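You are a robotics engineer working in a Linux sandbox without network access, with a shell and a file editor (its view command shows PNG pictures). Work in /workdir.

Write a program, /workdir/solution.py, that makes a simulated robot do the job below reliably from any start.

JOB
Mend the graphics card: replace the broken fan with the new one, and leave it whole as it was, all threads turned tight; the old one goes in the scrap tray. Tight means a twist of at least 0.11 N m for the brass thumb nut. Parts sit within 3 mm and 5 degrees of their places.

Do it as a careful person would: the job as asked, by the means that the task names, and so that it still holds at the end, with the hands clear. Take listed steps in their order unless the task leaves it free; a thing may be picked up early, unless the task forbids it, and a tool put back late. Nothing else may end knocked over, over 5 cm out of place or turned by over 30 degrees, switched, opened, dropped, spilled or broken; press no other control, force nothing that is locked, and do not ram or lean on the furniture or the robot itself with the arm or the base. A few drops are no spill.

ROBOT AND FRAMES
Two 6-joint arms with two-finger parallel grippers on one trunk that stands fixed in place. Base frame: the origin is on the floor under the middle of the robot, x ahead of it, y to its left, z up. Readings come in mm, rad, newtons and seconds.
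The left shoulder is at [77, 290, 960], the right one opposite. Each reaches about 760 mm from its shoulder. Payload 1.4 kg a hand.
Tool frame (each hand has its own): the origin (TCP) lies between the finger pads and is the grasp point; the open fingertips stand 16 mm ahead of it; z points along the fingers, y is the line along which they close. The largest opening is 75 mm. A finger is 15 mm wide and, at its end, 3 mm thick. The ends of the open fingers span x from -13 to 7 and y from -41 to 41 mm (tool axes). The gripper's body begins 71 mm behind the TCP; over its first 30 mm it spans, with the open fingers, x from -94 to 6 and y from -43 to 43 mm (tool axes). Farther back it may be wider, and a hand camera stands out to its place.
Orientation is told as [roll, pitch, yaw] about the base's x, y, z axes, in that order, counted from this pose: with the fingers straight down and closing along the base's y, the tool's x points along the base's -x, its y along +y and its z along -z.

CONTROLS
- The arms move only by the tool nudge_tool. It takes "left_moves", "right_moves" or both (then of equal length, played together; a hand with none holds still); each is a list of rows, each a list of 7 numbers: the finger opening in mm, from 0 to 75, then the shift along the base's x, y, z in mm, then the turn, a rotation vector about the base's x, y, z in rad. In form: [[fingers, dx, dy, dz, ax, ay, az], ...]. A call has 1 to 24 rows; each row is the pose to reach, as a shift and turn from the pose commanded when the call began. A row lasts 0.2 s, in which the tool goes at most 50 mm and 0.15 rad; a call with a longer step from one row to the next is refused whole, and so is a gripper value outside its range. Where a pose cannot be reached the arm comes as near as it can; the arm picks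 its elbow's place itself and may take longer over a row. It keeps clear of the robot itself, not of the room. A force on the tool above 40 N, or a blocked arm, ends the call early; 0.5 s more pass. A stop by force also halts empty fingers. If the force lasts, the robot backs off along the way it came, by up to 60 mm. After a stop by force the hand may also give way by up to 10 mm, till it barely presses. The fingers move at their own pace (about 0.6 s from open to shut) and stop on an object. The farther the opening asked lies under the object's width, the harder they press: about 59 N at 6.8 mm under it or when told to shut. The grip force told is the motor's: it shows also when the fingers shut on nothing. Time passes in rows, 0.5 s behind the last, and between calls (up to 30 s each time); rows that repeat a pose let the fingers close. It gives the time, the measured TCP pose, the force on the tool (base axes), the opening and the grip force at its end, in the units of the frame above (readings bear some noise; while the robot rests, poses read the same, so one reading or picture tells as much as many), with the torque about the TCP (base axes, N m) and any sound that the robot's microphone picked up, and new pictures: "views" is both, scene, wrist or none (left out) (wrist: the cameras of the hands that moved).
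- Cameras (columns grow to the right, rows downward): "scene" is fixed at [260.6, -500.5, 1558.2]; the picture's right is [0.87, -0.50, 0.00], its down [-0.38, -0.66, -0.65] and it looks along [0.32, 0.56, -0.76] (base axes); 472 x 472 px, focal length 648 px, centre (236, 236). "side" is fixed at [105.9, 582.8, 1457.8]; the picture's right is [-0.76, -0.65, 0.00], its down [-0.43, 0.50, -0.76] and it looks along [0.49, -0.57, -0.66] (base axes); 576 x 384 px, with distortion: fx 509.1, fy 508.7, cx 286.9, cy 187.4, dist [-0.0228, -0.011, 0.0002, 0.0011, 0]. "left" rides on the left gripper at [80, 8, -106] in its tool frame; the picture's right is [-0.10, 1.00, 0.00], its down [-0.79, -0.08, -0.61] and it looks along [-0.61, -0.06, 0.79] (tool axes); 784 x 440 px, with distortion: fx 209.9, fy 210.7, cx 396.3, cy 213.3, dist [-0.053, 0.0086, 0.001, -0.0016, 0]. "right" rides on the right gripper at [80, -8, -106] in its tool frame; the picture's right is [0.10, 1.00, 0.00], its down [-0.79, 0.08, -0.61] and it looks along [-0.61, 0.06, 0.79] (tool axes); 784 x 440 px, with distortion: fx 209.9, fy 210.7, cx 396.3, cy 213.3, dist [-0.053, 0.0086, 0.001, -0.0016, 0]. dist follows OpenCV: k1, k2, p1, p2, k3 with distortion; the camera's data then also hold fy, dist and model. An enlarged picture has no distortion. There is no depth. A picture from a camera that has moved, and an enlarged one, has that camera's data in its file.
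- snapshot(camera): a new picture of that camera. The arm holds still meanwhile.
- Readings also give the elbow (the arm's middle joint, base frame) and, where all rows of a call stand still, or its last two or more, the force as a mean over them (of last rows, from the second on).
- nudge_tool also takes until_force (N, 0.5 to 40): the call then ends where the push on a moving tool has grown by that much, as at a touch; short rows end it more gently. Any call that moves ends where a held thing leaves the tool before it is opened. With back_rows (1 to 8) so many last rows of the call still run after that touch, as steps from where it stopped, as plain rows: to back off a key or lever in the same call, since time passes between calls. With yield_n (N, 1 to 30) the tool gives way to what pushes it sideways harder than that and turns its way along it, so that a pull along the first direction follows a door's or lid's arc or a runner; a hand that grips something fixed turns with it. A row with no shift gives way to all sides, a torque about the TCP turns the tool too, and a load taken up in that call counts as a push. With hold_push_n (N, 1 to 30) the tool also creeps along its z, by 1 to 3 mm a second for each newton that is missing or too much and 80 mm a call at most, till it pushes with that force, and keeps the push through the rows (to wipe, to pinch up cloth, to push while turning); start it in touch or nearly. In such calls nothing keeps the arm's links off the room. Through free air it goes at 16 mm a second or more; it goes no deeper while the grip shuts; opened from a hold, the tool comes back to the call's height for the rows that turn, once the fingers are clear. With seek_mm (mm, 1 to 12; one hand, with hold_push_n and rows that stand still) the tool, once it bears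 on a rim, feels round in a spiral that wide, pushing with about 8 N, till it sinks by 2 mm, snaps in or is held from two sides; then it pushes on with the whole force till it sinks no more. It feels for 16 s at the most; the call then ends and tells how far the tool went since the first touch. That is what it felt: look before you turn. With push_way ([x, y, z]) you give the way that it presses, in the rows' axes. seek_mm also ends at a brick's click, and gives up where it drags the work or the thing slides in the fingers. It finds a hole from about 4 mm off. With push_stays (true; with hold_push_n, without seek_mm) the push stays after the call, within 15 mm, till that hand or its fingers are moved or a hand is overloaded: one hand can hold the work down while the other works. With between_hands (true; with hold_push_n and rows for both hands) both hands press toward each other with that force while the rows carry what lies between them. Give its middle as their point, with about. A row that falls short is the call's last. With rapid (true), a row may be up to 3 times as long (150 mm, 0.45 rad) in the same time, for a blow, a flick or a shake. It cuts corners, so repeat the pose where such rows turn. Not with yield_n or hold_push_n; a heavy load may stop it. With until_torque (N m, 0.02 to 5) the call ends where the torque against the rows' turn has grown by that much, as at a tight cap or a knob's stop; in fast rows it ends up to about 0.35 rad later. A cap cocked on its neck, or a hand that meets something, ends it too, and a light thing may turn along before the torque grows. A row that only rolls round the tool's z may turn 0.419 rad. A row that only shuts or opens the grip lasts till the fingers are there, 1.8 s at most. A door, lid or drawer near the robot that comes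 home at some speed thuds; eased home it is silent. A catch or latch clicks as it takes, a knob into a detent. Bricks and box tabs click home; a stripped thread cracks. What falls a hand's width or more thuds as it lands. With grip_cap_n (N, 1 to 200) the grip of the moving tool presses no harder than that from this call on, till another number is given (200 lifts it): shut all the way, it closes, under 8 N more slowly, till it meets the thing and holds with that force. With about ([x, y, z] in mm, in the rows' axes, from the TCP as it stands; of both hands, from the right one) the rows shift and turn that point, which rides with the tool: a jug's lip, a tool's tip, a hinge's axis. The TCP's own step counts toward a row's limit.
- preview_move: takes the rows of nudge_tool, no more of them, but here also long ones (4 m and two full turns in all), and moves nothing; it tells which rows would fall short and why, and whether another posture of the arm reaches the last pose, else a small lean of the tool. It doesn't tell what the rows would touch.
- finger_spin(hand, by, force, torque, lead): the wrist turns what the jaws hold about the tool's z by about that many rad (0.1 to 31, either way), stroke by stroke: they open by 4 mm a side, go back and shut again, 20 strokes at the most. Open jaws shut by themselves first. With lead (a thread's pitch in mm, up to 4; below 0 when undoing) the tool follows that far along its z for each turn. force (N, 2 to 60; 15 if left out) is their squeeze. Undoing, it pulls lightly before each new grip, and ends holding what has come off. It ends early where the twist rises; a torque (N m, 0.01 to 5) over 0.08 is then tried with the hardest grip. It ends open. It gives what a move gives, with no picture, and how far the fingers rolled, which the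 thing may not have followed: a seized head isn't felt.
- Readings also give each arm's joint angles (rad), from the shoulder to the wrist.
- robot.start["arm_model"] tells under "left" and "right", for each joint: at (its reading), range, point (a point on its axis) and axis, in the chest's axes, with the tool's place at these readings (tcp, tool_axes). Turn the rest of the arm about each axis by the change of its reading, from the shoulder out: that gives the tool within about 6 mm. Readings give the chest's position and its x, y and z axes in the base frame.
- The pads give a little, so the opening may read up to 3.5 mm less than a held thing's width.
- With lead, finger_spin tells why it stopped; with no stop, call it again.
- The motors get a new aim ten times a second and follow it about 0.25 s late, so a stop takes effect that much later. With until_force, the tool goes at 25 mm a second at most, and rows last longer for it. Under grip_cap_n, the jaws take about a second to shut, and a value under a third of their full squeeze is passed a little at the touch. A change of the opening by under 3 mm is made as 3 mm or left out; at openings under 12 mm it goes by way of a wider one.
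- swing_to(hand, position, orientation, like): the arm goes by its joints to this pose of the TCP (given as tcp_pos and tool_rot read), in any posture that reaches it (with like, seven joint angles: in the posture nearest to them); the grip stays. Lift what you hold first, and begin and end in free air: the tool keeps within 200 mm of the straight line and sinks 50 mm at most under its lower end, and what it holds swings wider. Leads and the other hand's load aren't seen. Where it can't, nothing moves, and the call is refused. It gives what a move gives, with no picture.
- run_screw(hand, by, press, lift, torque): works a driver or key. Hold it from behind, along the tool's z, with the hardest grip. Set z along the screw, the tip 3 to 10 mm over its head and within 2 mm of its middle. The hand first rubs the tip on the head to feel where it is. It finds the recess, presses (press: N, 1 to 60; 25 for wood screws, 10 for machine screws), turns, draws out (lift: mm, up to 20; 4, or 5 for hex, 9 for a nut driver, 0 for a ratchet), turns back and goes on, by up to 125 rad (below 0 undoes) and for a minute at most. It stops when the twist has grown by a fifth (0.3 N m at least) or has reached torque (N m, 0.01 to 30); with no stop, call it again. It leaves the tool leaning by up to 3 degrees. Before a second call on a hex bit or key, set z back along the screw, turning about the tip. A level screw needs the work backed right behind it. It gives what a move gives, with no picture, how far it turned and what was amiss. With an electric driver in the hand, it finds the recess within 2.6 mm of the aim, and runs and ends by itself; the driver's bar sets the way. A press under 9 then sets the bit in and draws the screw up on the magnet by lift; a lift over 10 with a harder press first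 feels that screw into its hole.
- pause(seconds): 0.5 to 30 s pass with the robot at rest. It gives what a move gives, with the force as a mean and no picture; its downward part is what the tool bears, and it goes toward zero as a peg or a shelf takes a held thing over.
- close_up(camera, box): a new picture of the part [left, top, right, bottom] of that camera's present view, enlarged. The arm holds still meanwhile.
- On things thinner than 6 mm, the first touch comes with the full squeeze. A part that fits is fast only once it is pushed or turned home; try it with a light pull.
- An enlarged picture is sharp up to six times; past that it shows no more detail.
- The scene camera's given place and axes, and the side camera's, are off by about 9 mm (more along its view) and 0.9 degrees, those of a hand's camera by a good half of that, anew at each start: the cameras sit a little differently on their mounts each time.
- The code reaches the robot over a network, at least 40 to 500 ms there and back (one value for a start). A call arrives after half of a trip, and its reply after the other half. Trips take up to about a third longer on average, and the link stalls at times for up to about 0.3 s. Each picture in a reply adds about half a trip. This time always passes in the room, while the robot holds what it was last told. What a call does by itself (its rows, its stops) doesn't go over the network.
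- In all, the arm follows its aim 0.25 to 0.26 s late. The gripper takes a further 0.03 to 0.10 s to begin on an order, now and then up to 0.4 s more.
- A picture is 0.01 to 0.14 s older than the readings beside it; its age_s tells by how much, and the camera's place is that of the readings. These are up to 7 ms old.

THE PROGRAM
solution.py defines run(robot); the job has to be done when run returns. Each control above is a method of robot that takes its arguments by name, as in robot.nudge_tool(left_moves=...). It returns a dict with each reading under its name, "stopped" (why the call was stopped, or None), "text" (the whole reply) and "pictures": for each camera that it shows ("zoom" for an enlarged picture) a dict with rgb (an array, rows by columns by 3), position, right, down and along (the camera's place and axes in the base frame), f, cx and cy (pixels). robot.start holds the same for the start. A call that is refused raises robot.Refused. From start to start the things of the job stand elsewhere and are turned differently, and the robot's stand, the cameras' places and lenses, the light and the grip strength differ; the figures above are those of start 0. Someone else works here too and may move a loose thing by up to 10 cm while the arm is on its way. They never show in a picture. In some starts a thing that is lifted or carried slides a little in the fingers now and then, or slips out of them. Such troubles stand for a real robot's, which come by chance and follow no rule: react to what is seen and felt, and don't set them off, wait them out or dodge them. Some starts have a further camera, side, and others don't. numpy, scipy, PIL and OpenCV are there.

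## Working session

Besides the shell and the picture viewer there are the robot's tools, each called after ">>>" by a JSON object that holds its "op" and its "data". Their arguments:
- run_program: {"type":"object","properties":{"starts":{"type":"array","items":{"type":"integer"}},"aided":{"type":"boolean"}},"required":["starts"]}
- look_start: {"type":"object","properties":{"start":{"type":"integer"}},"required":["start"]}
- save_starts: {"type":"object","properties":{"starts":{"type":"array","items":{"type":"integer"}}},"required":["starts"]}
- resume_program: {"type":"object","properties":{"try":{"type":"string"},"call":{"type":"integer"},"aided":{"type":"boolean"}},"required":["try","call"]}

Start 0 reads:
time_s: 0.0
left_tcp_pos: [306.6, 127.5, 1007.1]
left_tool_rot: [-0.011, 0.004, -0.011]
left_contact_force: [-1.5, 0.6, -0.6]
left_wrist_torque: [-0.01, 0.03, 0.01]
left_finger_gap: 75.0
left_grip_force: 0.1
left_joint angles: [0.532, 0.258, 0.0, 1.426, 1.456, 1.56, 0.522]
left_elbow: [134.9, 255.9, 1215.1]
right_tcp_pos: [259.7, -74.8, 1004.3]
right_tool_rot: [0.005, 0.007, 0.014]
right_contact_force: [-0.5, -0.1, -0.2]
right_wrist_torque: [0.02, -0.02, 0.01]
right_finger_gap: 75.0
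right_grip_force: 0.0
right_joint angles: [0.744, 0.237, 0.0, 1.464, 1.442, 1.562, 0.73]
right_elbow: [119.9, -244.9, 1217.0]
chest position: [-0.3, 0.1, 960.0]
chest axes: [[1.0, -0.0004, 0.0], [0.0004, 1.0, 0.0], [0.0, 0.0, 1.0]]
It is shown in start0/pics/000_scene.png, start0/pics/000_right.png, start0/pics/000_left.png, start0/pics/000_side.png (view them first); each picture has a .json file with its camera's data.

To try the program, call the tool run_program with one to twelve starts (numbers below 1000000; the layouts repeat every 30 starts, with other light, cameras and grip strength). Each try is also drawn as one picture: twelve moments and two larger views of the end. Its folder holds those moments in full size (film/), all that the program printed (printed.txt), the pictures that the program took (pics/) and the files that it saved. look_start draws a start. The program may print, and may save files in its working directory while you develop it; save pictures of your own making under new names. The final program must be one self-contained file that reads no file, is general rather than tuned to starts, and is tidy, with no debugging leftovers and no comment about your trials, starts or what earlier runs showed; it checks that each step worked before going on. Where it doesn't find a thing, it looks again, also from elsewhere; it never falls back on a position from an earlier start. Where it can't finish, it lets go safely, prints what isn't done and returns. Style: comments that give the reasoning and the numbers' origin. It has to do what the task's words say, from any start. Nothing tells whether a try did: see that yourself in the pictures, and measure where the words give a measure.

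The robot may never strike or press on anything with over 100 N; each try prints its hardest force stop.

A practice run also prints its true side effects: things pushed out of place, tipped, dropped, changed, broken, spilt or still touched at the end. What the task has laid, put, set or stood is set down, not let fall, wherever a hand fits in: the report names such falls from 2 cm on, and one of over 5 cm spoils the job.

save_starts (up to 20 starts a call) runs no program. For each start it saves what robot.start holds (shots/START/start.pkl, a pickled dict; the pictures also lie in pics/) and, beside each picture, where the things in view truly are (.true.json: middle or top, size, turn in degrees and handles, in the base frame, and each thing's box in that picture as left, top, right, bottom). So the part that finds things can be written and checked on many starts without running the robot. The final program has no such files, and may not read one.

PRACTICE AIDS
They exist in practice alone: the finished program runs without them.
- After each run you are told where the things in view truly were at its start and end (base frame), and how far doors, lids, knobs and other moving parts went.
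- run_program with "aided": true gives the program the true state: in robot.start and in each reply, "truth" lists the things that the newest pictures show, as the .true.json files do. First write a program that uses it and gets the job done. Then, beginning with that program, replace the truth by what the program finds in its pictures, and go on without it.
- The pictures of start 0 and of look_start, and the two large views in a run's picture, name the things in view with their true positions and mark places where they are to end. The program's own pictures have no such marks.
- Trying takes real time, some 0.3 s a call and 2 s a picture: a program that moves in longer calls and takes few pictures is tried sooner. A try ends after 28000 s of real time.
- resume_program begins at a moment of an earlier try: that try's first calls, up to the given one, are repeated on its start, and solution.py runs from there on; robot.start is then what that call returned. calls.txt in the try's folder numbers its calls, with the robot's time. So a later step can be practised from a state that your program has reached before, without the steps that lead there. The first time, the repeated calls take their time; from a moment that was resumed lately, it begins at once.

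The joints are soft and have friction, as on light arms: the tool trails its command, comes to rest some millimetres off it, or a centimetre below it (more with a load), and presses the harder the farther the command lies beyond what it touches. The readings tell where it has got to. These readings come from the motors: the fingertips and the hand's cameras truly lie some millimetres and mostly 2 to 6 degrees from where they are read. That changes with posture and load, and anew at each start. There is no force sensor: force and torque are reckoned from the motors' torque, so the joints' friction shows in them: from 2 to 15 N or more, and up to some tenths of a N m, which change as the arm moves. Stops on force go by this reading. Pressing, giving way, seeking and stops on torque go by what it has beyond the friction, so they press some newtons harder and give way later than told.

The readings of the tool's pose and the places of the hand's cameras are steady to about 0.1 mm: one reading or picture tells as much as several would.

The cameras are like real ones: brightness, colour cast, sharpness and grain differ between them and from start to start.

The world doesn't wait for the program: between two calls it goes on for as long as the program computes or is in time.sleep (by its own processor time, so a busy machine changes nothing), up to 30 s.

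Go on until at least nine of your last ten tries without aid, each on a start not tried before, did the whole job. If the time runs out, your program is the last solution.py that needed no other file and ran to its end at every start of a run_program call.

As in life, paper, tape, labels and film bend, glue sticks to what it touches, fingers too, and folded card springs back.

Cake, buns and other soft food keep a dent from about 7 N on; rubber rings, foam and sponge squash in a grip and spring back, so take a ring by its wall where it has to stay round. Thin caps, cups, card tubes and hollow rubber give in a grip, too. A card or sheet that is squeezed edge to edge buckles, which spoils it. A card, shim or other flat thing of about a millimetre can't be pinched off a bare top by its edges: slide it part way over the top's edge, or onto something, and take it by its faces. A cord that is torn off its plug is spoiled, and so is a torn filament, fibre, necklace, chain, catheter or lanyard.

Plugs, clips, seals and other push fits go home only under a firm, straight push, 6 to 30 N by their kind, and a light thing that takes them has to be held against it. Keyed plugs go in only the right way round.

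```bash
cd /workdir; ls -laR . | head -60; for f in start0/pics/*.json; do echo $f; cat $f; echo; done; nproc; free -g; python3 -c "import cv2, numpy, scipy; print(cv2.__version__, numpy.__version__, scipy.__version__)"
```

```text
.:
total 16
drwxr-xr-x  4 agent agent 4096 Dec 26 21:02 .
drwxr-xr-x 22 root  root  4096 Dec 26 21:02 ..
drwxr-xr-x  2 agent agent 4096 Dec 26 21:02 pics
drwxr-xr-x  3 agent agent 4096 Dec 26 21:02 start0

./pics:
total 8
drwxr-xr-x 2 agent agent 4096 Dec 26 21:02 .
drwxr-xr-x 4 agent agent 4096 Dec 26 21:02 ..

./start0:
total 12
drwxr-xr-x 3 agent agent 4096 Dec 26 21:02 .
drwxr-xr-x 4 agent agent 4096 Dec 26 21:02 ..
drwxr-xr-x 2 agent agent 4096 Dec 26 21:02 pics

./start0/pics:
total 1620
drwxr-xr-x 2 agent agent   4096 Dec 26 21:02 .
drwxr-xr-x 3 agent agent   4096 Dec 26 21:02 ..
-rw-r--r-- 1 agent agent    272 Jan  1  1970 000_left.json
-rw-r--r-- 1 agent agent 482897 Jan  1  1970 000_left.png
-rw-r--r-- 1 agent agent    273 Jan  1  1970 000_right.json
-rw-r--r-- 1 agent agent 453558 Jan  1  1970 000_right.png
-rw-r--r-- 1 agent agent    197 Jan  1  1970 000_scene.json
-rw-r--r-- 1 agent agent 368472 Jan  1  1970 000_scene.png
-rw-r--r-- 1 agent agent    273 Jan  1  1970 000_side.json
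-rw-r--r-- 1 agent agent 324136 Jan  1  1970 000_side.png
start0/pics/000_left.json
{"position": [228.4, 136.2, 1114.3], "right": [0.1085, 0.994, -0.0115], "down": [0.7881, -0.079, 0.6104], "along": [0.6058, -0.0753, -0.792], "f": 209.9, "cx": 396.3, "cy": 213.3, "fy": 210.7, "dist": [-0.053, 0.0086, 0.001, -0.0016, 0], "model": "radial", "age_s": 0.121}
start0/pics/000_right.json
{"position": [181.1, -84.5, 1110.4], "right": [-0.1117, 0.9938, 0.0055], "down": [0.7897, 0.0854, 0.6075], "along": [0.6031, 0.0722, -0.7944], "f": 209.9, "cx": 396.3, "cy": 213.3, "fy": 210.7, "dist": [-0.053, 0.0086, 0.001, -0.0016, 0], "model": "radial", "age_s": 0.095}
start0/pics/000_scene.json
{"position": [260.6, -500.5, 1558.2], "right": [0.8661, -0.4999, 0.0], "down": [-0.3818, -0.6615, -0.6455], "along": [0.3227, 0.5591, -0.7637], "f": 648.4, "cx": 236.0, "cy": 236.0, "age_s": 0.127}
start0/pics/000_side.json
{"position": [105.9, 582.8, 1457.8], "right": [-0.7581, -0.6521, 0.0], "down": [-0.4273, 0.4968, -0.7553], "along": [0.4925, -0.5727, -0.6553], "f": 509.1, "cx": 286.9, "cy": 187.4, "fy": 508.7, "dist": [-0.0228, -0.011, 0.0002, 0.0011, 0], "model": "radial", "age_s": 0.1}
2
               total        used        free      shared  buff/cache   available
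Mem:               3           0           3           0           0           3
Swap:              0           0           0
4.12.0 2.3.5 1.16.1
```

View /workdir/start0/pics/000_scene.png

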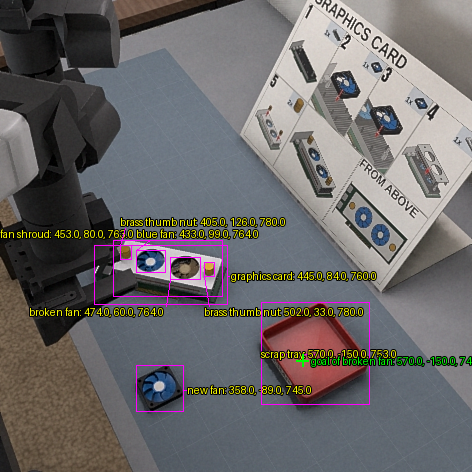

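View /workdir/start0/pics/000_right.png

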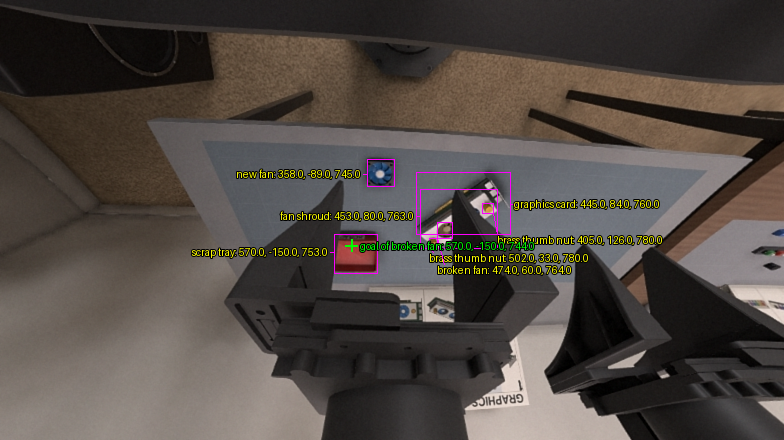

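View /workdir/start0/pics/000_left.png

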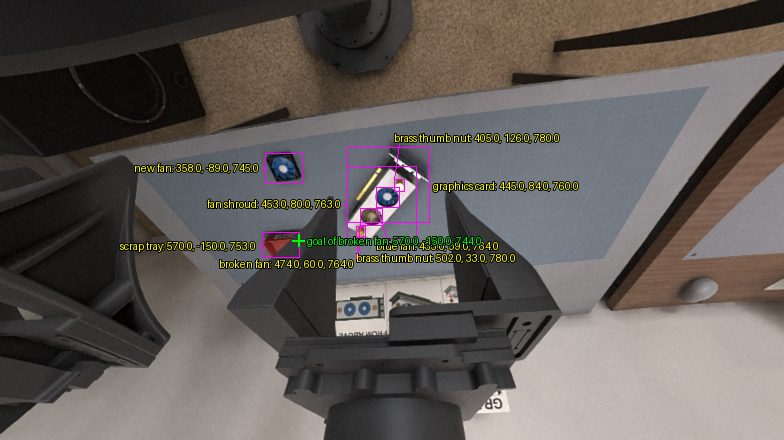

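View /workdir/start0/pics/000_side.png

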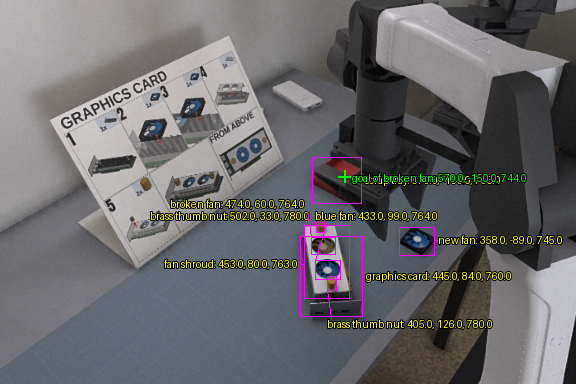

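>>> {"op": "save_starts", "data": {"starts": [0,1,2,3,4,5,6,7,8,9,10,11,12,13,14,15,16,17,18,19]}}

```text
shots/0: start.pkl, pics/000_scene.true.json, pics/000_right.true.json, pics/000_left.true.json, pics/000_side.true.json
shots/1: start.pkl, pics/000_scene.true.json, pics/000_right.true.json, pics/000_left.true.json, pics/000_side.true.json
shots/2: start.pkl, pics/000_scene.true.json, pics/000_right.true.json, pics/000_left.true.json, pics/000_side.true.json
shots/3: start.pkl, pics/000_scene.true.json, pics/000_right.true.json, pics/000_left.true.json, pics/000_side.true.json
shots/4: start.pkl, pics/000_scene.true.json, pics/000_right.true.json, pics/000_left.true.json, pics/000_side.true.json
shots/5: start.pkl, pics/000_scene.true.json, pics/000_right.true.json, pics/000_left.true.json, pics/000_side.true.json
shots/6: start.pkl, pics/000_scene.true.json, pics/000_right.true.json, pics/000_left.true.json, pics/000_side.true.json
shots/7: start.pkl, pics/000_scene.true.json, pics/000_right.true.json, pics/000_left.true.json, pics/000_side.true.json
shots/8: start.pkl, pics/000_scene.true.json, pics/000_right.true.json, pics/000_left.true.json, pics/000_side.true.json
shots/9: start.pkl, pics/000_scene.true.json, pics/000_right.true.json, pics/000_left.true.json, pics/000_side.true.json
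shots/10: start.pkl, pics/000_scene.true.json, pics/000_right.true.json, pics/000_left.true.json, pics/000_side.true.json
shots/11: start.pkl, pics/000_scene.true.json, pics/000_right.true.json, pics/000_left.true.json, pics/000_side.true.json
shots/12: start.pkl, pics/000_scene.true.json, pics/000_right.true.json, pics/000_left.true.json, pics/000_side.true.json
shots/13: start.pkl, pics/000_scene.true.json, pics/000_right.true.json, pics/000_left.true.json, pics/000_side.true.json
shots/14: start.pkl, pics/000_scene.true.json, pics/000_right.true.json, pics/000_left.true.json, pics/000_side.true.json
shots/15: start.pkl, pics/000_scene.true.json, pics/000_right.true.json, pics/000_left.true.json, pics/000_side.true.json
shots/16: start.pkl, pics/000_scene.true.json, pics/000_right.true.json, pics/000_left.true.json, pics/000_side.true.json
shots/17: start.pkl, pics/000_scene.true.json, pics/000_right.true.json, pics/000_left.true.json, pics/000_side.true.json
shots/18: start.pkl, pics/000_scene.true.json, pics/000_right.true.json, pics/000_left.true.json, pics/000_side.true.json
shots/19: start.pkl, pics/000_scene.true.json, pics/000_right.true.json, pics/000_left.true.json, pics/000_side.true.json
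```

>>> {"op": "save_starts", "data": {"starts": [20,21,22,23,24,25,26,27,28,29]}}

```text
shots/20: start.pkl, pics/000_scene.true.json, pics/000_right.true.json, pics/000_left.true.json, pics/000_side.true.json
shots/21: start.pkl, pics/000_scene.true.json, pics/000_right.true.json, pics/000_left.true.json, pics/000_side.true.json
shots/22: start.pkl, pics/000_scene.true.json, pics/000_right.true.json, pics/000_left.true.json, pics/000_side.true.json
shots/23: start.pkl, pics/000_scene.true.json, pics/000_right.true.json, pics/000_left.true.json, pics/000_side.true.json
shots/24: start.pkl, pics/000_scene.true.json, pics/000_right.true.json, pics/000_left.true.json, pics/000_side.true.json
shots/25: start.pkl, pics/000_scene.true.json, pics/000_right.true.json, pics/000_left.true.json, pics/000_side.true.json
shots/26: start.pkl, pics/000_scene.true.json, pics/000_right.true.json, pics/000_left.true.json, pics/000_side.true.json
shots/27: start.pkl, pics/000_scene.true.json, pics/000_right.true.json, pics/000_left.true.json, pics/000_side.true.json
shots/28: start.pkl, pics/000_scene.true.json, pics/000_right.true.json, pics/000_left.true.json, pics/000_side.true.json
shots/29: start.pkl, pics/000_scene.true.json, pics/000_right.true.json, pics/000_left.true.json, pics/000_side.true.json
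```

```bash
cd /workdir; ls -R shots/0; cat shots/0/pics/000_scene.true.json; echo; python3 -c "
import pickle
d=pickle.load(open('shots/0/start.pkl','rb'))
for k,v in d.items():
    if k=='pictures':
        for c,p in v.items(): print(c,{a:(b if a!='rgb' else b.shape) for a,b in p.items()})
    else: print(k,repr(v))
"
```

```text
shots/0:
pics
start.pkl

shots/0/pics:
000_left.json
000_left.png
000_left.true.json
000_right.json
000_right.png
000_right.true.json
000_scene.json
000_scene.png
000_scene.true.json
000_side.json
000_side.png
000_side.true.json
{"time_s": 0.0, "things": [{"name": "graphics card", "centre": [445.0, 84.0, 760.0], "size": [186.0, 86.0, 40.0], "yaw": -44.0, "tilt": 0, "foot_top_z": [740.0, 780.0], "box": [94, 245, 227, 304]}, {"name": "blue fan", "centre": [433.0, 99.0, 764.0], "size": [50.0, 50.0, 10.0], "yaw": -44.0, "tilt": 0, "foot_top_z": [759.0, 769.0], "box": [136, 250, 165, 272]}, {"name": "new fan", "centre": [358.0, -89.0, 745.0], "size": [50.0, 50.0, 10.0], "yaw": -90.0, "tilt": 0, "foot_top_z": [740.0, 750.0], "box": [136, 365, 183, 411]}, {"name": "fan shroud", "centre": [453.0, 80.0, 763.0], "size": [158.0, 59.0, 19.0], "yaw": -44.0, "tilt": 0, "foot_top_z": [753.0, 772.0], "box": [113, 240, 222, 296]}, {"name": "brass thumb nut", "centre": [405.0, 126.0, 780.0], "size": [16.0, 16.0, 16.0], "yaw": -44.0, "tilt": 0, "foot_top_z": [772.0, 788.0], "box": [120, 245, 131, 259]}, {"name": "brass thumb nut", "centre": [502.0, 33.0, 780.0], "size": [16.0, 16.0, 16.0], "yaw": -44.0, "tilt": 0, "foot_top_z": [772.0, 788.0], "box": [204, 262, 214, 276]}, {"name": "broken fan", "centre": [474.0, 60.0, 764.0], "size": [50.0, 50.0, 10.0], "yaw": -44.0, "tilt": 0, "foot_top_z": [759.0, 769.0], "box": [170, 257, 200, 279]}, {"name": "scrap tray",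 "top": [570.0, -150.0, 744.0], "size": [112.0, 102.0], "yaw": -90.0}, {"name": "scrap tray", "centre": [570.0, -150.0, 753.0], "size": [120.0, 110.0, 26.0], "yaw": -90.0, "tilt": 0, "foot_top_z": [740.0, 766.0], "box": [261, 302, 369, 404]}]}
stopped None
text 'time_s: 0.0\nleft_tcp_pos: [306.6, 127.5, 1007.1]\nleft_tool_rot: [-0.011, 0.004, -0.011]\nleft_contact_force: [-1.5, 0.6, -0.6]\nleft_wrist_torque: [-0.01, 0.03, 0.01]\nleft_finger_gap: 75.0\nleft_grip_force: 0.1\nleft_joint angles: [0.532, 0.258, 0.0, 1.426, 1.456, 1.56, 0.522]\nleft_elbow: [134.9, 255.9, 1215.1]\nright_tcp_pos: [259.7, -74.8, 1004.3]\nright_tool_rot: [0.005, 0.007, 0.014]\nright_contact_force: [-0.5, -0.1, -0.2]\nright_wrist_torque: [0.02, -0.02, 0.01]\nright_finger_gap: 75.0\nright_grip_force: 0.0\nright_joint angles: [0.744, 0.237, 0.0, 1.464, 1.442, 1.562, 0.73]\nright_elbow: [119.9, -244.9, 1217.0]\nchest position: [-0.3, 0.1, 960.0]\nchest axes: [[1.0, -0.0004, 0.0], [0.0004, 1.0, 0.0], [0.0, 0.0, 1.0]]'
time_s 0.0
left_tcp_pos [306.6, 127.5, 1007.1]
left_tool_rot [-0.011, 0.004, -0.011]
left_contact_force [-1.5, 0.6, -0.6]
left_wrist_torque [-0.01, 0.03, 0.01]
left_finger_gap 75.0
left_grip_force 0.1
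left_joint angles [0.532, 0.258, 0.0, 1.426, 1.456, 1.56, 0.522]
left_elbow [134.9, 255.9, 1215.1]
right_tcp_pos [259.7, -74.8, 1004.3]
right_tool_rot [0.005, 0.007, 0.014]
right_contact_force [-0.5, -0.1, -0.2]
right_wrist_torque [0.02, -0.02, 0.01]
right_finger_gap 75.0
right_grip_force 0.0
right_joint angles [0.744, 0.237, 0.0, 1.464, 1.442, 1.562, 0.73]
right_elbow [119.9, -244.9, 1217.0]
chest position [-0.3, 0.1, 960.0]
chest axes [[1.0, -0.0004, 0.0], [0.0004, 1.0, 0.0], [0.0, 0.0, 1.0]]
scene {'position': array([ 260.6, -500.5, 1558.2]), 'right': array([ 0.8661, -0.4999,  0.    ]), 'down': array([-0.3818, -0.6615, -0.6455]), 'along': array([ 0.3227,  0.5591, -0.7637]), 'f': 648.4, 'cx': 236.0, 'cy': 236.0, 'age_s': 0.127, 'rgb': (472, 472, 3)}
right {'position': array([ 181.1,  -84.5, 1110.4]), 'right': array([-0.1117,  0.9938,  0.0055]), 'down': array([0.7897, 0.0854, 0.6075]), 'along': array([ 0.6031,  0.0722, -0.7944]), 'f': 209.9, 'cx': 396.3, 'cy': 213.3, 'fy': 210.7, 'dist': array([-0.053 ,  0.0086,  0.001 , -0.0016,  0.    ]), 'model': 'radial', 'age_s': 0.095, 'rgb': (440, 784, 3)}
left {'position': array([ 228.4,  136.2, 1114.3]), 'right': array([ 0.1085,  0.994 , -0.0115]), 'down': array([ 0.7881, -0.079 ,  0.6104]), 'along': array([ 0.6058, -0.0753, -0.792 ]), 'f': 209.9, 'cx': 396.3, 'cy': 213.3, 'fy': 210.7, 'dist': array([-0.053 ,  0.0086,  0.001 , -0.0016,  0.    ]), 'model': 'radial', 'age_s': 0.121, 'rgb': (440, 784, 3)}
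side {'position': array([ 105.9,  582.8, 1457.8]), 'right': array([-0.7581, -0.6521,  0.    ]), 'down': array([-0.4273,  0.4968, -0.7553]), 'along': array([ 0.4925, -0.5727, -0.6553]), 'f': 509.1, 'cx': 286.9, 'cy': 187.4, 'fy': 508.7, 'dist': array([-0.0228, -0.011 ,  0.0002,  0.0011,  0.    ]), 'model': 'radial', 'age_s': 0.1, 'rgb': (384, 576, 3)}
arm_model {'left': {'at': [0.53163, 0.25813, 0.0, 1.42576, 1.4556, 1.56015, 0.52116], 'range': [[-2.58309, 3.01942], [-1.53589, 2.05949], [0.0, 0.0], [0.03491, 3.05433], [-1.53589, 1.53589], [0.03491, 3.10669], [-2.05949, 2.05949]], 'point': [[60.0, 300.0, -40.9], [77.2, 289.8, 0.0], [77.2, 289.8, 0.0], [135.3, 255.7, 255.3], [351.0, 128.8, 287.2], [385.2, 108.7, 213.3], [351.0, 128.4, 177.9]], 'axis': [[0.0, 0.0, -1.0], [0.507, 0.8619, 0.0], [0.0, 0.0, 0.0], [0.507, 0.8619, 0.0], [0.507, 0.8619, 0.0], [0.8619, -0.507, 0.0021], [0.0036, 0.0103, 0.9999]], 'slides': [False, False, False, False, False, False, False], 'tcp': [306.5, 127.5, 47.1], 'tool_axes': [[-0.9999, 0.0106, 0.0035], [0.0106, 0.9999, -0.0103], [-0.0036, -0.0103, -0.9999]]}, 'right': {'at': [0.74386, 0.23649, 0.0, 1.46503, 1.44077, 1.5619, 0.72937], 'range': [[-2.58309, 3.01942], [-1.53589, 2.05949], [0.0, 0.0], [0.03491, 3.05433], [-1.53589, 1.53589], [0.03491, 3.10669], [-2.05949, 2.05949]], 'point': [[60.0, -300.0, -40.9], [74.7, -286.4, 0.0], [74.7, -286.4, 0.0], [120.2, -244.6, 256.7], [304.7, -74.8, 284.2], [333.8, -48.1, 210.2], [304.5, -74.6, 174.9]], 'axis': [[0.0, 0.0, 1.0], [-0.6771, 0.7359, 0.0], [0.0, 0.0, 0.0], [-0.6771, 0.7359, 0.0], [-0.6771, 0.7359, 0.0], [-0.7359, -0.6771, 0.0008], [-0.0067, 0.006, -1.0]], 'slides': [False, False, False, False, False, False, False], 'tcp': [259.6, -74.5, 44.2], 'tool_axes': [[-0.9999, -0.0144, 0.0066], [-0.0144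, 0.9999, 0.0061], [-0.0067, 0.006, -1.0]]}}
```

```bash
cd /workdir; python3 -c "
import json,glob,pickle
import numpy as np
for s in range(30):
    th={}
    for f in glob.glob(f'shots/{s}/pics/*.true.json'):
        for t in json.load(open(f))['things']:
            if 'centre' in t: th[(t['name'],tuple(t['centre']))]=t
    d=pickle.load(open(f'shots/{s}/start.pkl','rb'))
    print('---',s,list(d['pictures']),d['left_tcp_pos'],d['right_tcp_pos'],d['chest position'], d['pictures']['scene']['position'])
    for k,t in sorted(th.items()): print('   ',t['name'],t['centre'],t['size'],t['yaw'],t['foot_top_z'])
" > overview.txt; head -120 overview.txt
python3 -c "
from PIL import Image
W=Image.new('RGB',(472*5,472*3))
for s in range(15): W.paste(Image.open(f'/workdir/shots/{s}/pics/000_scene.png'),((s%5)*472,(s//5)*472))
W.save('/workdir/m1.png')
for s in range(15): W.paste(Image.open(f'/workdir/shots/{s+15}/pics/000_scene.png'),((s%5)*472,(s//5)*472))
W.save('/workdir/m2.png')
"
```

```text
--- 0 ['scene', 'right', 'left', 'side'] [306.6, 127.5, 1007.1] [259.7, -74.8, 1004.3] [-0.3, 0.1, 960.0] [ 260.6 -500.5 1558.2]
    blue fan [433.0, 99.0, 764.0] [50.0, 50.0, 10.0] -44.0 [759.0, 769.0]
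    brass thumb nut [405.0, 126.0, 780.0] [16.0, 16.0, 16.0] -44.0 [772.0, 788.0]
    brass thumb nut [502.0, 33.0, 780.0] [16.0, 16.0, 16.0] -44.0 [772.0, 788.0]
    broken fan [474.0, 60.0, 764.0] [50.0, 50.0, 10.0] -44.0 [759.0, 769.0]
    fan shroud [453.0, 80.0, 763.0] [158.0, 59.0, 19.0] -44.0 [753.0, 772.0]
    graphics card [445.0, 84.0, 760.0] [186.0, 86.0, 40.0] -44.0 [740.0, 780.0]
    new fan [358.0, -89.0, 745.0] [50.0, 50.0, 10.0] -90.0 [740.0, 750.0]
    scrap tray [570.0, -150.0, 753.0] [120.0, 110.0, 26.0] -90.0 [740.0, 766.0]
--- 1 ['scene', 'right', 'left', 'side'] [320.2, 437.5, 958.3] [270.3, 1.3, 959.1] [-0.0, -0.2, 960.0] [-445.1  872.3 1492.2]
    blue fan [327.0, 330.0, 764.0] [50.0, 50.0, 10.0] -112.0 [759.0, 769.0]
    brass thumb nut [292.0, 242.0, 780.0] [16.0, 16.0, 16.0] -112.0 [772.0, 788.0]
    brass thumb nut [342.0, 366.0, 780.0] [16.0, 16.0, 16.0] -112.0 [772.0, 788.0]
    broken fan [307.0, 278.0, 764.0] [50.0, 50.0, 10.0] -112.0 [759.0, 769.0]
    fan shroud [317.0, 304.0, 763.0] [158.0, 59.0, 19.0] -112.0 [753.0, 772.0]
    graphics card [318.0, 313.0, 760.0] [186.0, 86.0, 40.0] -112.0 [740.0, 780.0]
    leaflet [706.0, 304.0, 873.0] [420.0, 193.0, 265.0] -84.0 [740.0, 1005.0]
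    new fan [471.0, 153.0, 745.0] [50.0, 50.0, 10.0] 18.0 [740.0, 750.0]
    scrap tray [278.0, 51.0, 753.0] [120.0, 110.0, 26.0] 89.0 [740.0, 766.0]
--- 2 ['scene', 'right', 'left', 'side'] [298.7, 147.2, 1013.1] [264.7, -63.7, 959.6] [-0.0, -0.0, 960.0] [ 249.9  -82.8 1726.2]
    blue fan [472.0, 143.0, 764.0] [50.0, 50.0, 10.0] -96.0 [759.0, 769.0]
    brass thumb nut [462.0, 48.0, 780.0] [16.0, 16.0, 16.0] -96.0 [772.0, 788.0]
    brass thumb nut [477.0, 182.0, 780.0] [16.0, 16.0, 16.0] -96.0 [772.0, 788.0]
    broken fan [467.0, 87.0, 764.0] [50.0, 50.0, 10.0] -96.0 [759.0, 769.0]
    fan shroud [469.0, 115.0, 763.0] [158.0, 59.0, 19.0] -96.0 [753.0, 772.0]
    graphics card [467.0, 124.0, 760.0] [186.0, 86.0, 40.0] -96.0 [740.0, 780.0]
    new fan [621.0, -97.0, 745.0] [50.0, 50.0, 10.0] 156.0 [740.0, 750.0]
    scrap tray [440.0, -205.0, 753.0] [120.0, 110.0, 26.0] -64.0 [740.0, 766.0]
--- 3 ['scene', 'right', 'left', 'side'] [290.1, 163.1, 985.8] [310.7, -115.9, 958.5] [-0.1, 0.1, 960.2] [ 442.2 -635.9 1451.9]
    blue fan [425.0, 117.0, 764.0] [50.0, 50.0, 10.0] -112.0 [759.0, 769.0]
    brass thumb nut [390.0, 29.0, 780.0] [16.0, 16.0, 16.0] -112.0 [772.0, 788.0]
    brass thumb nut [440.0, 153.0, 780.0] [16.0, 16.0, 16.0] -112.0 [772.0, 788.0]
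    broken fan [405.0, 65.0, 764.0] [50.0, 50.0, 10.0] -112.0 [759.0, 769.0]
    fan shroud [415.0, 91.0, 763.0] [158.0, 59.0, 19.0] -112.0 [753.0, 772.0]
    graphics card [416.0, 100.0, 760.0] [186.0, 86.0, 40.0] -112.0 [740.0, 780.0]
    leaflet [620.0, 385.0, 873.0] [420.0, 193.0, 265.0] -60.0 [740.0, 1005.0]
    new fan [490.0, -119.0, 745.0] [50.0, 50.0, 10.0] -160.0 [740.0, 750.0]
    scrap tray [630.0, -22.0, 753.0] [120.0, 110.0, 26.0] -41.0 [740.0, 766.0]
--- 4 ['scene', 'right', 'left', 'side'] [276.1, 187.6, 1017.0] [268.8, -41.2, 960.2] [-0.1, -0.0, 960.2] [ -57.1  667.8 1340. ]
    blue fan [454.0, 144.0, 764.0] [50.0, 50.0, 10.0] -45.0 [759.0, 769.0]
    brass thumb nut [426.0, 172.0, 780.0] [16.0, 16.0, 16.0] -45.0 [772.0, 788.0]
    brass thumb nut [522.0, 78.0, 780.0] [16.0, 16.0, 16.0] -45.0 [772.0, 788.0]
    broken fan [494.0, 105.0, 764.0] [50.0, 50.0, 10.0] -45.0 [759.0, 769.0]
    fan shroud [474.0, 125.0, 763.0] [158.0, 59.0, 19.0] -45.0 [753.0, 772.0]
    graphics card [466.0, 129.0, 760.0] [186.0, 86.0, 40.0] -45.0 [740.0, 780.0]
    new fan [634.0, 106.0, 745.0] [50.0, 50.0, 10.0] 177.0 [740.0, 750.0]
    scrap tray [438.0, -153.0, 753.0] [120.0, 110.0, 26.0] 23.0 [740.0, 766.0]
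--- 5 ['scene', 'right', 'left', 'side'] [290.9, 164.0, 986.2] [315.8, -102.1, 958.3] [0.2, 0.0, 960.1] [ 470.3 -515.9 1575.8]
    blue fan [570.0, 163.0, 764.0] [50.0, 50.0, 10.0] -131.0 [759.0, 769.0]
    brass thumb nut [508.0, 91.0, 780.0] [16.0, 16.0, 16.0] -131.0 [772.0, 788.0]
    brass thumb nut [595.0, 193.0, 780.0] [16.0, 16.0, 16.0] -131.0 [772.0, 788.0]
    broken fan [534.0, 121.0, 764.0] [50.0, 50.0, 10.0] -131.0 [759.0, 769.0]
    fan shroud [552.0, 142.0, 763.0] [158.0, 59.0, 19.0] -131.0 [753.0, 772.0]
    graphics card [555.0, 151.0, 760.0] [186.0, 86.0, 40.0] -131.0 [740.0, 780.0]
    new fan [525.0, -223.0, 745.0] [50.0, 50.0, 10.0] 167.0 [740.0, 750.0]
    scrap tray [670.0, -150.0, 753.0] [120.0, 110.0, 26.0] -90.0 [740.0, 766.0]
--- 6 ['scene', 'right', 'left', 'side'] [344.6, 306.8, 958.1] [268.6, -19.4, 959.8] [-0.0, -0.0, 959.9] [ 258.5 -483.5 1414.5]
    blue fan [462.0, 183.0, 764.0] [50.0, 50.0, 10.0] -130.0 [759.0, 769.0]
    brass thumb nut [401.0, 111.0, 780.0] [16.0, 16.0, 16.0] -130.0 [772.0, 788.0]
    brass thumb nut [487.0, 213.0, 780.0] [16.0, 16.0, 16.0] -130.0 [772.0, 788.0]
    broken fan [426.0, 141.0, 764.0] [50.0, 50.0, 10.0] -130.0 [759.0, 769.0]
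    fan shroud [444.0, 162.0, 763.0] [158.0, 59.0, 19.0] -130.0 [753.0, 772.0]
    graphics card [447.0, 171.0, 760.0] [186.0, 86.0, 40.0] -130.0 [740.0, 780.0]
    new fan [596.0, 174.0, 745.0] [50.0, 50.0, 10.0] -16.0 [740.0, 750.0]
    scrap tray [558.0, -62.0, 753.0] [120.0, 110.0, 26.0] -63.0 [740.0, 766.0]
--- 7 ['scene', 'right', 'left', 'side'] [323.6, 227.0, 957.7] [266.0, -44.8, 959.0] [-0.1, 0.0, 959.8] [ 283.8 -600.5 1404.4]
    blue fan [492.0, 134.0, 764.0] [50.0, 50.0, 10.0] -70.0 [759.0, 769.0]
    brass thumb nut [478.0, 171.0, 780.0] [16.0, 16.0, 16.0] -70.0 [772.0, 788.0]
    brass thumb nut [525.0, 45.0, 780.0] [16.0, 16.0, 16.0] -70.0 [772.0, 788.0]
    broken fan [511.0, 82.0, 764.0] [50.0, 50.0, 10.0] -70.0 [759.0, 769.0]
    fan shroud [502.0, 108.0, 763.0] [158.0, 59.0, 19.0] -70.0 [753.0, 772.0]
    graphics card [496.0, 115.0, 760.0] [186.0, 86.0, 40.0] -70.0 [740.0, 780.0]
    leaflet [731.0, 196.0, 873.0] [420.0, 193.0, 265.0] -84.0 [740.0, 1005.0]
    new fan [327.0, 146.0, 745.0] [50.0, 50.0, 10.0] 122.0 [740.0, 750.0]
    scrap tray [374.0, -131.0, 753.0] [120.0, 110.0, 26.0] 13.0 [740.0, 766.0]
--- 8 ['scene', 'right', 'left', 'side'] [341.7, 401.4, 957.5] [270.4, 7.8, 959.4] [0.0, 0.1, 959.9] [ -67.3  680.2 1331.9]
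    blue fan [455.0, 274.0, 764.0] [50.0, 50.0, 10.0] -148.0 [759.0, 769.0]
    brass thumb nut [374.0, 223.0, 780.0] [16.0, 16.0, 16.0] -148.0 [772.0, 788.0]
    brass thumb nut [488.0, 294.0, 780.0] [16.0, 16.0, 16.0] -148.0 [772.0, 788.0]
    broken fan [407.0, 244.0, 764.0] [50.0, 50.0, 10.0] -148.0 [759.0, 769.0]
    fan shroud [431.0, 259.0, 763.0] [158.0, 59.0, 19.0] -148.0 [753.0, 772.0]
    graphics card [437.0, 266.0, 760.0] [186.0, 86.0, 40.0] -148.0 [740.0, 780.0]
    new fan [385.0, 103.0, 745.0] [50.0, 50.0, 10.0] 176.0 [740.0, 750.0]
    scrap tray [564.0, 50.0, 753.0] [120.0, 110.0, 26.0] 168.0 [740.0, 766.0]
--- 9 ['scene', 'right', 'left', 'side'] [353.8, 174.9, 958.2] [307.4, -124.1, 988.0] [-0.0, -0.1, 960.1] [ 744.9 -422.2 1527.9]
    blue fan [469.0, 61.0, 764.0] [50.0, 50.0, 10.0] -105.0 [759.0, 769.0]
    brass thumb nut [444.0, -31.0, 780.0] [16.0, 16.0, 16.0] -105.0 [772.0, 788.0]
    brass thumb nut [480.0, 98.0, 780.0] [16.0, 16.0, 16.0] -105.0 [772.0, 788.0]
    broken fan [455.0, 7.0, 764.0] [50.0, 50.0, 10.0] -105.0 [759.0, 769.0]
    fan shroud [462.0, 34.0, 763.0] [158.0, 59.0, 19.0] -105.0 [753.0, 772.0]
    graphics card [461.0, 43.0, 760.0] [186.0, 86.0, 40.0] -105.0 [740.0, 780.0]
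    leaflet [600.0, 364.0, 873.0] [420.0, 193.0, 265.0] -38.0 [740.0, 1005.0]
    new fan [300.0, 151.0, 745.0] [50.0, 50.0, 10.0] -157.0 [740.0, 750.0]
    scrap tray [651.0, -56.0, 753.0] [120.0, 110.0, 26.0] -45.0 [740.0, 766.0]
--- 10 ['scene', 'right', 'left', 'side'] [311.2, 537.5, 959.0] [313.8, -105.7, 959.2] [-0.0, -0.2, 960.0] [ 866.5  631.2 1488.2]
    blue fan [539.0, 122.0, 764.0] [50.0, 50.0, 10.0] -67.0 [759.0, 769.0]
    brass thumb nut [523.0, 157.0, 780.0] [16.0, 16.0, 16.0] -67.0 [772.0, 788.0]
    brass thumb nut [577.0, 34.0, 780.0] [16.0, 16.0, 16.0] -67.0 [772.0, 788.0]
    broken fan [561.0, 70.0, 764.0] [50.0, 50.0, 10.0] -67.0 [759.0, 769.0]
    fan shroud [550.0, 96.0, 763.0] [158.0, 59.0, 19.0] -67.0 [753.0, 772.0]
    graphics card [544.0, 103.0, 760.0] [186.0, 86.0, 40.0] -67.0 [740.0, 780.0]
    new fan [365.0, -101.0, 745.0] [50.0, 50.0, 10.0] 7.0 [740.0, 750.0]
    scrap tray [570.0, -150.0, 753.0] [120.0, 110.0, 26.0] -90.0 [740.0, 766.0]
--- 11 ['scene', 'right', 'left', 'side'] [306.4, 250.4, 957.6] [269.3, -10.1, 958.7] [-0.0, 0.0, 959.8] [ 361.1  636.1 1583.9]
    blue fan [552.0, 268.0, 764.0] [50.0, 50.0, 10.0] -155.0 [759.0, 769.0]
    brass thumb nut [466.0, 229.0, 780.0] [16.0, 16.0, 16.0] -155.0 [772.0, 788.0]
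    brass thumb nut [588.0, 284.0, 780.0] [16.0, 16.0, 16.0] -155.0 [772.0, 788.0]
    broken fan [502.0, 245.0, 764.0] [50.0, 50.0, 10.0] -155.0 [759.0, 769.0]
    fan shroud [527.0, 257.0, 763.0] [158.0, 59.0, 19.0] -155.0 [753.0, 772.0]
    graphics card [534.0, 263.0, 760.0] [186.0, 86.0, 40.0] -155.0 [740.0, 780.0]
    new fan [543.0, 55.0, 745.0] [50.0, 50.0, 10.0] 121.0 [740.0, 750.0]
    scrap tray [423.0, -82.0, 753.0] [120.0, 110.0, 26.0] -67.0 [740.0, 766.0]
--- 12 ['scene', 'right', 'left', 'side'] [338.1, 290.4, 958.1] [266.2, -43.0, 958.7] [0.1, -0.2, 960.1] [ 597.1 -367.8 1561.9]
    blue fan [430.0, 208.0, 764.0] [50.0, 50.0, 10.0] -134.0 [759.0, 769.0]
    brass thumb nut [364.0, 139.0, 780.0] [16.0, 16.0, 16.0] -134.0 [772.0, 788.0]
    brass thumb nut [457.0, 236.0, 780.0] [16.0, 16.0, 16.0] -134.0 [772.0, 788.0]
    broken fan [391.0, 168.0, 764.0] [50.0, 50.0, 10.0] -134.0 [759.0, 769.0]
    fan shroud [410.0, 188.0, 763.0] [158.0, 59.0, 19.0] -134.0 [753.0, 772.0]
    graphics card [414.0, 196.0, 760.0] [186.0, 86.0, 40.0] -134.0 [740.0, 780.0]
    leaflet [725.0, 198.0, 873.0] [420.0, 193.0, 265.0] -79.0 [740.0, 1005.0]
```

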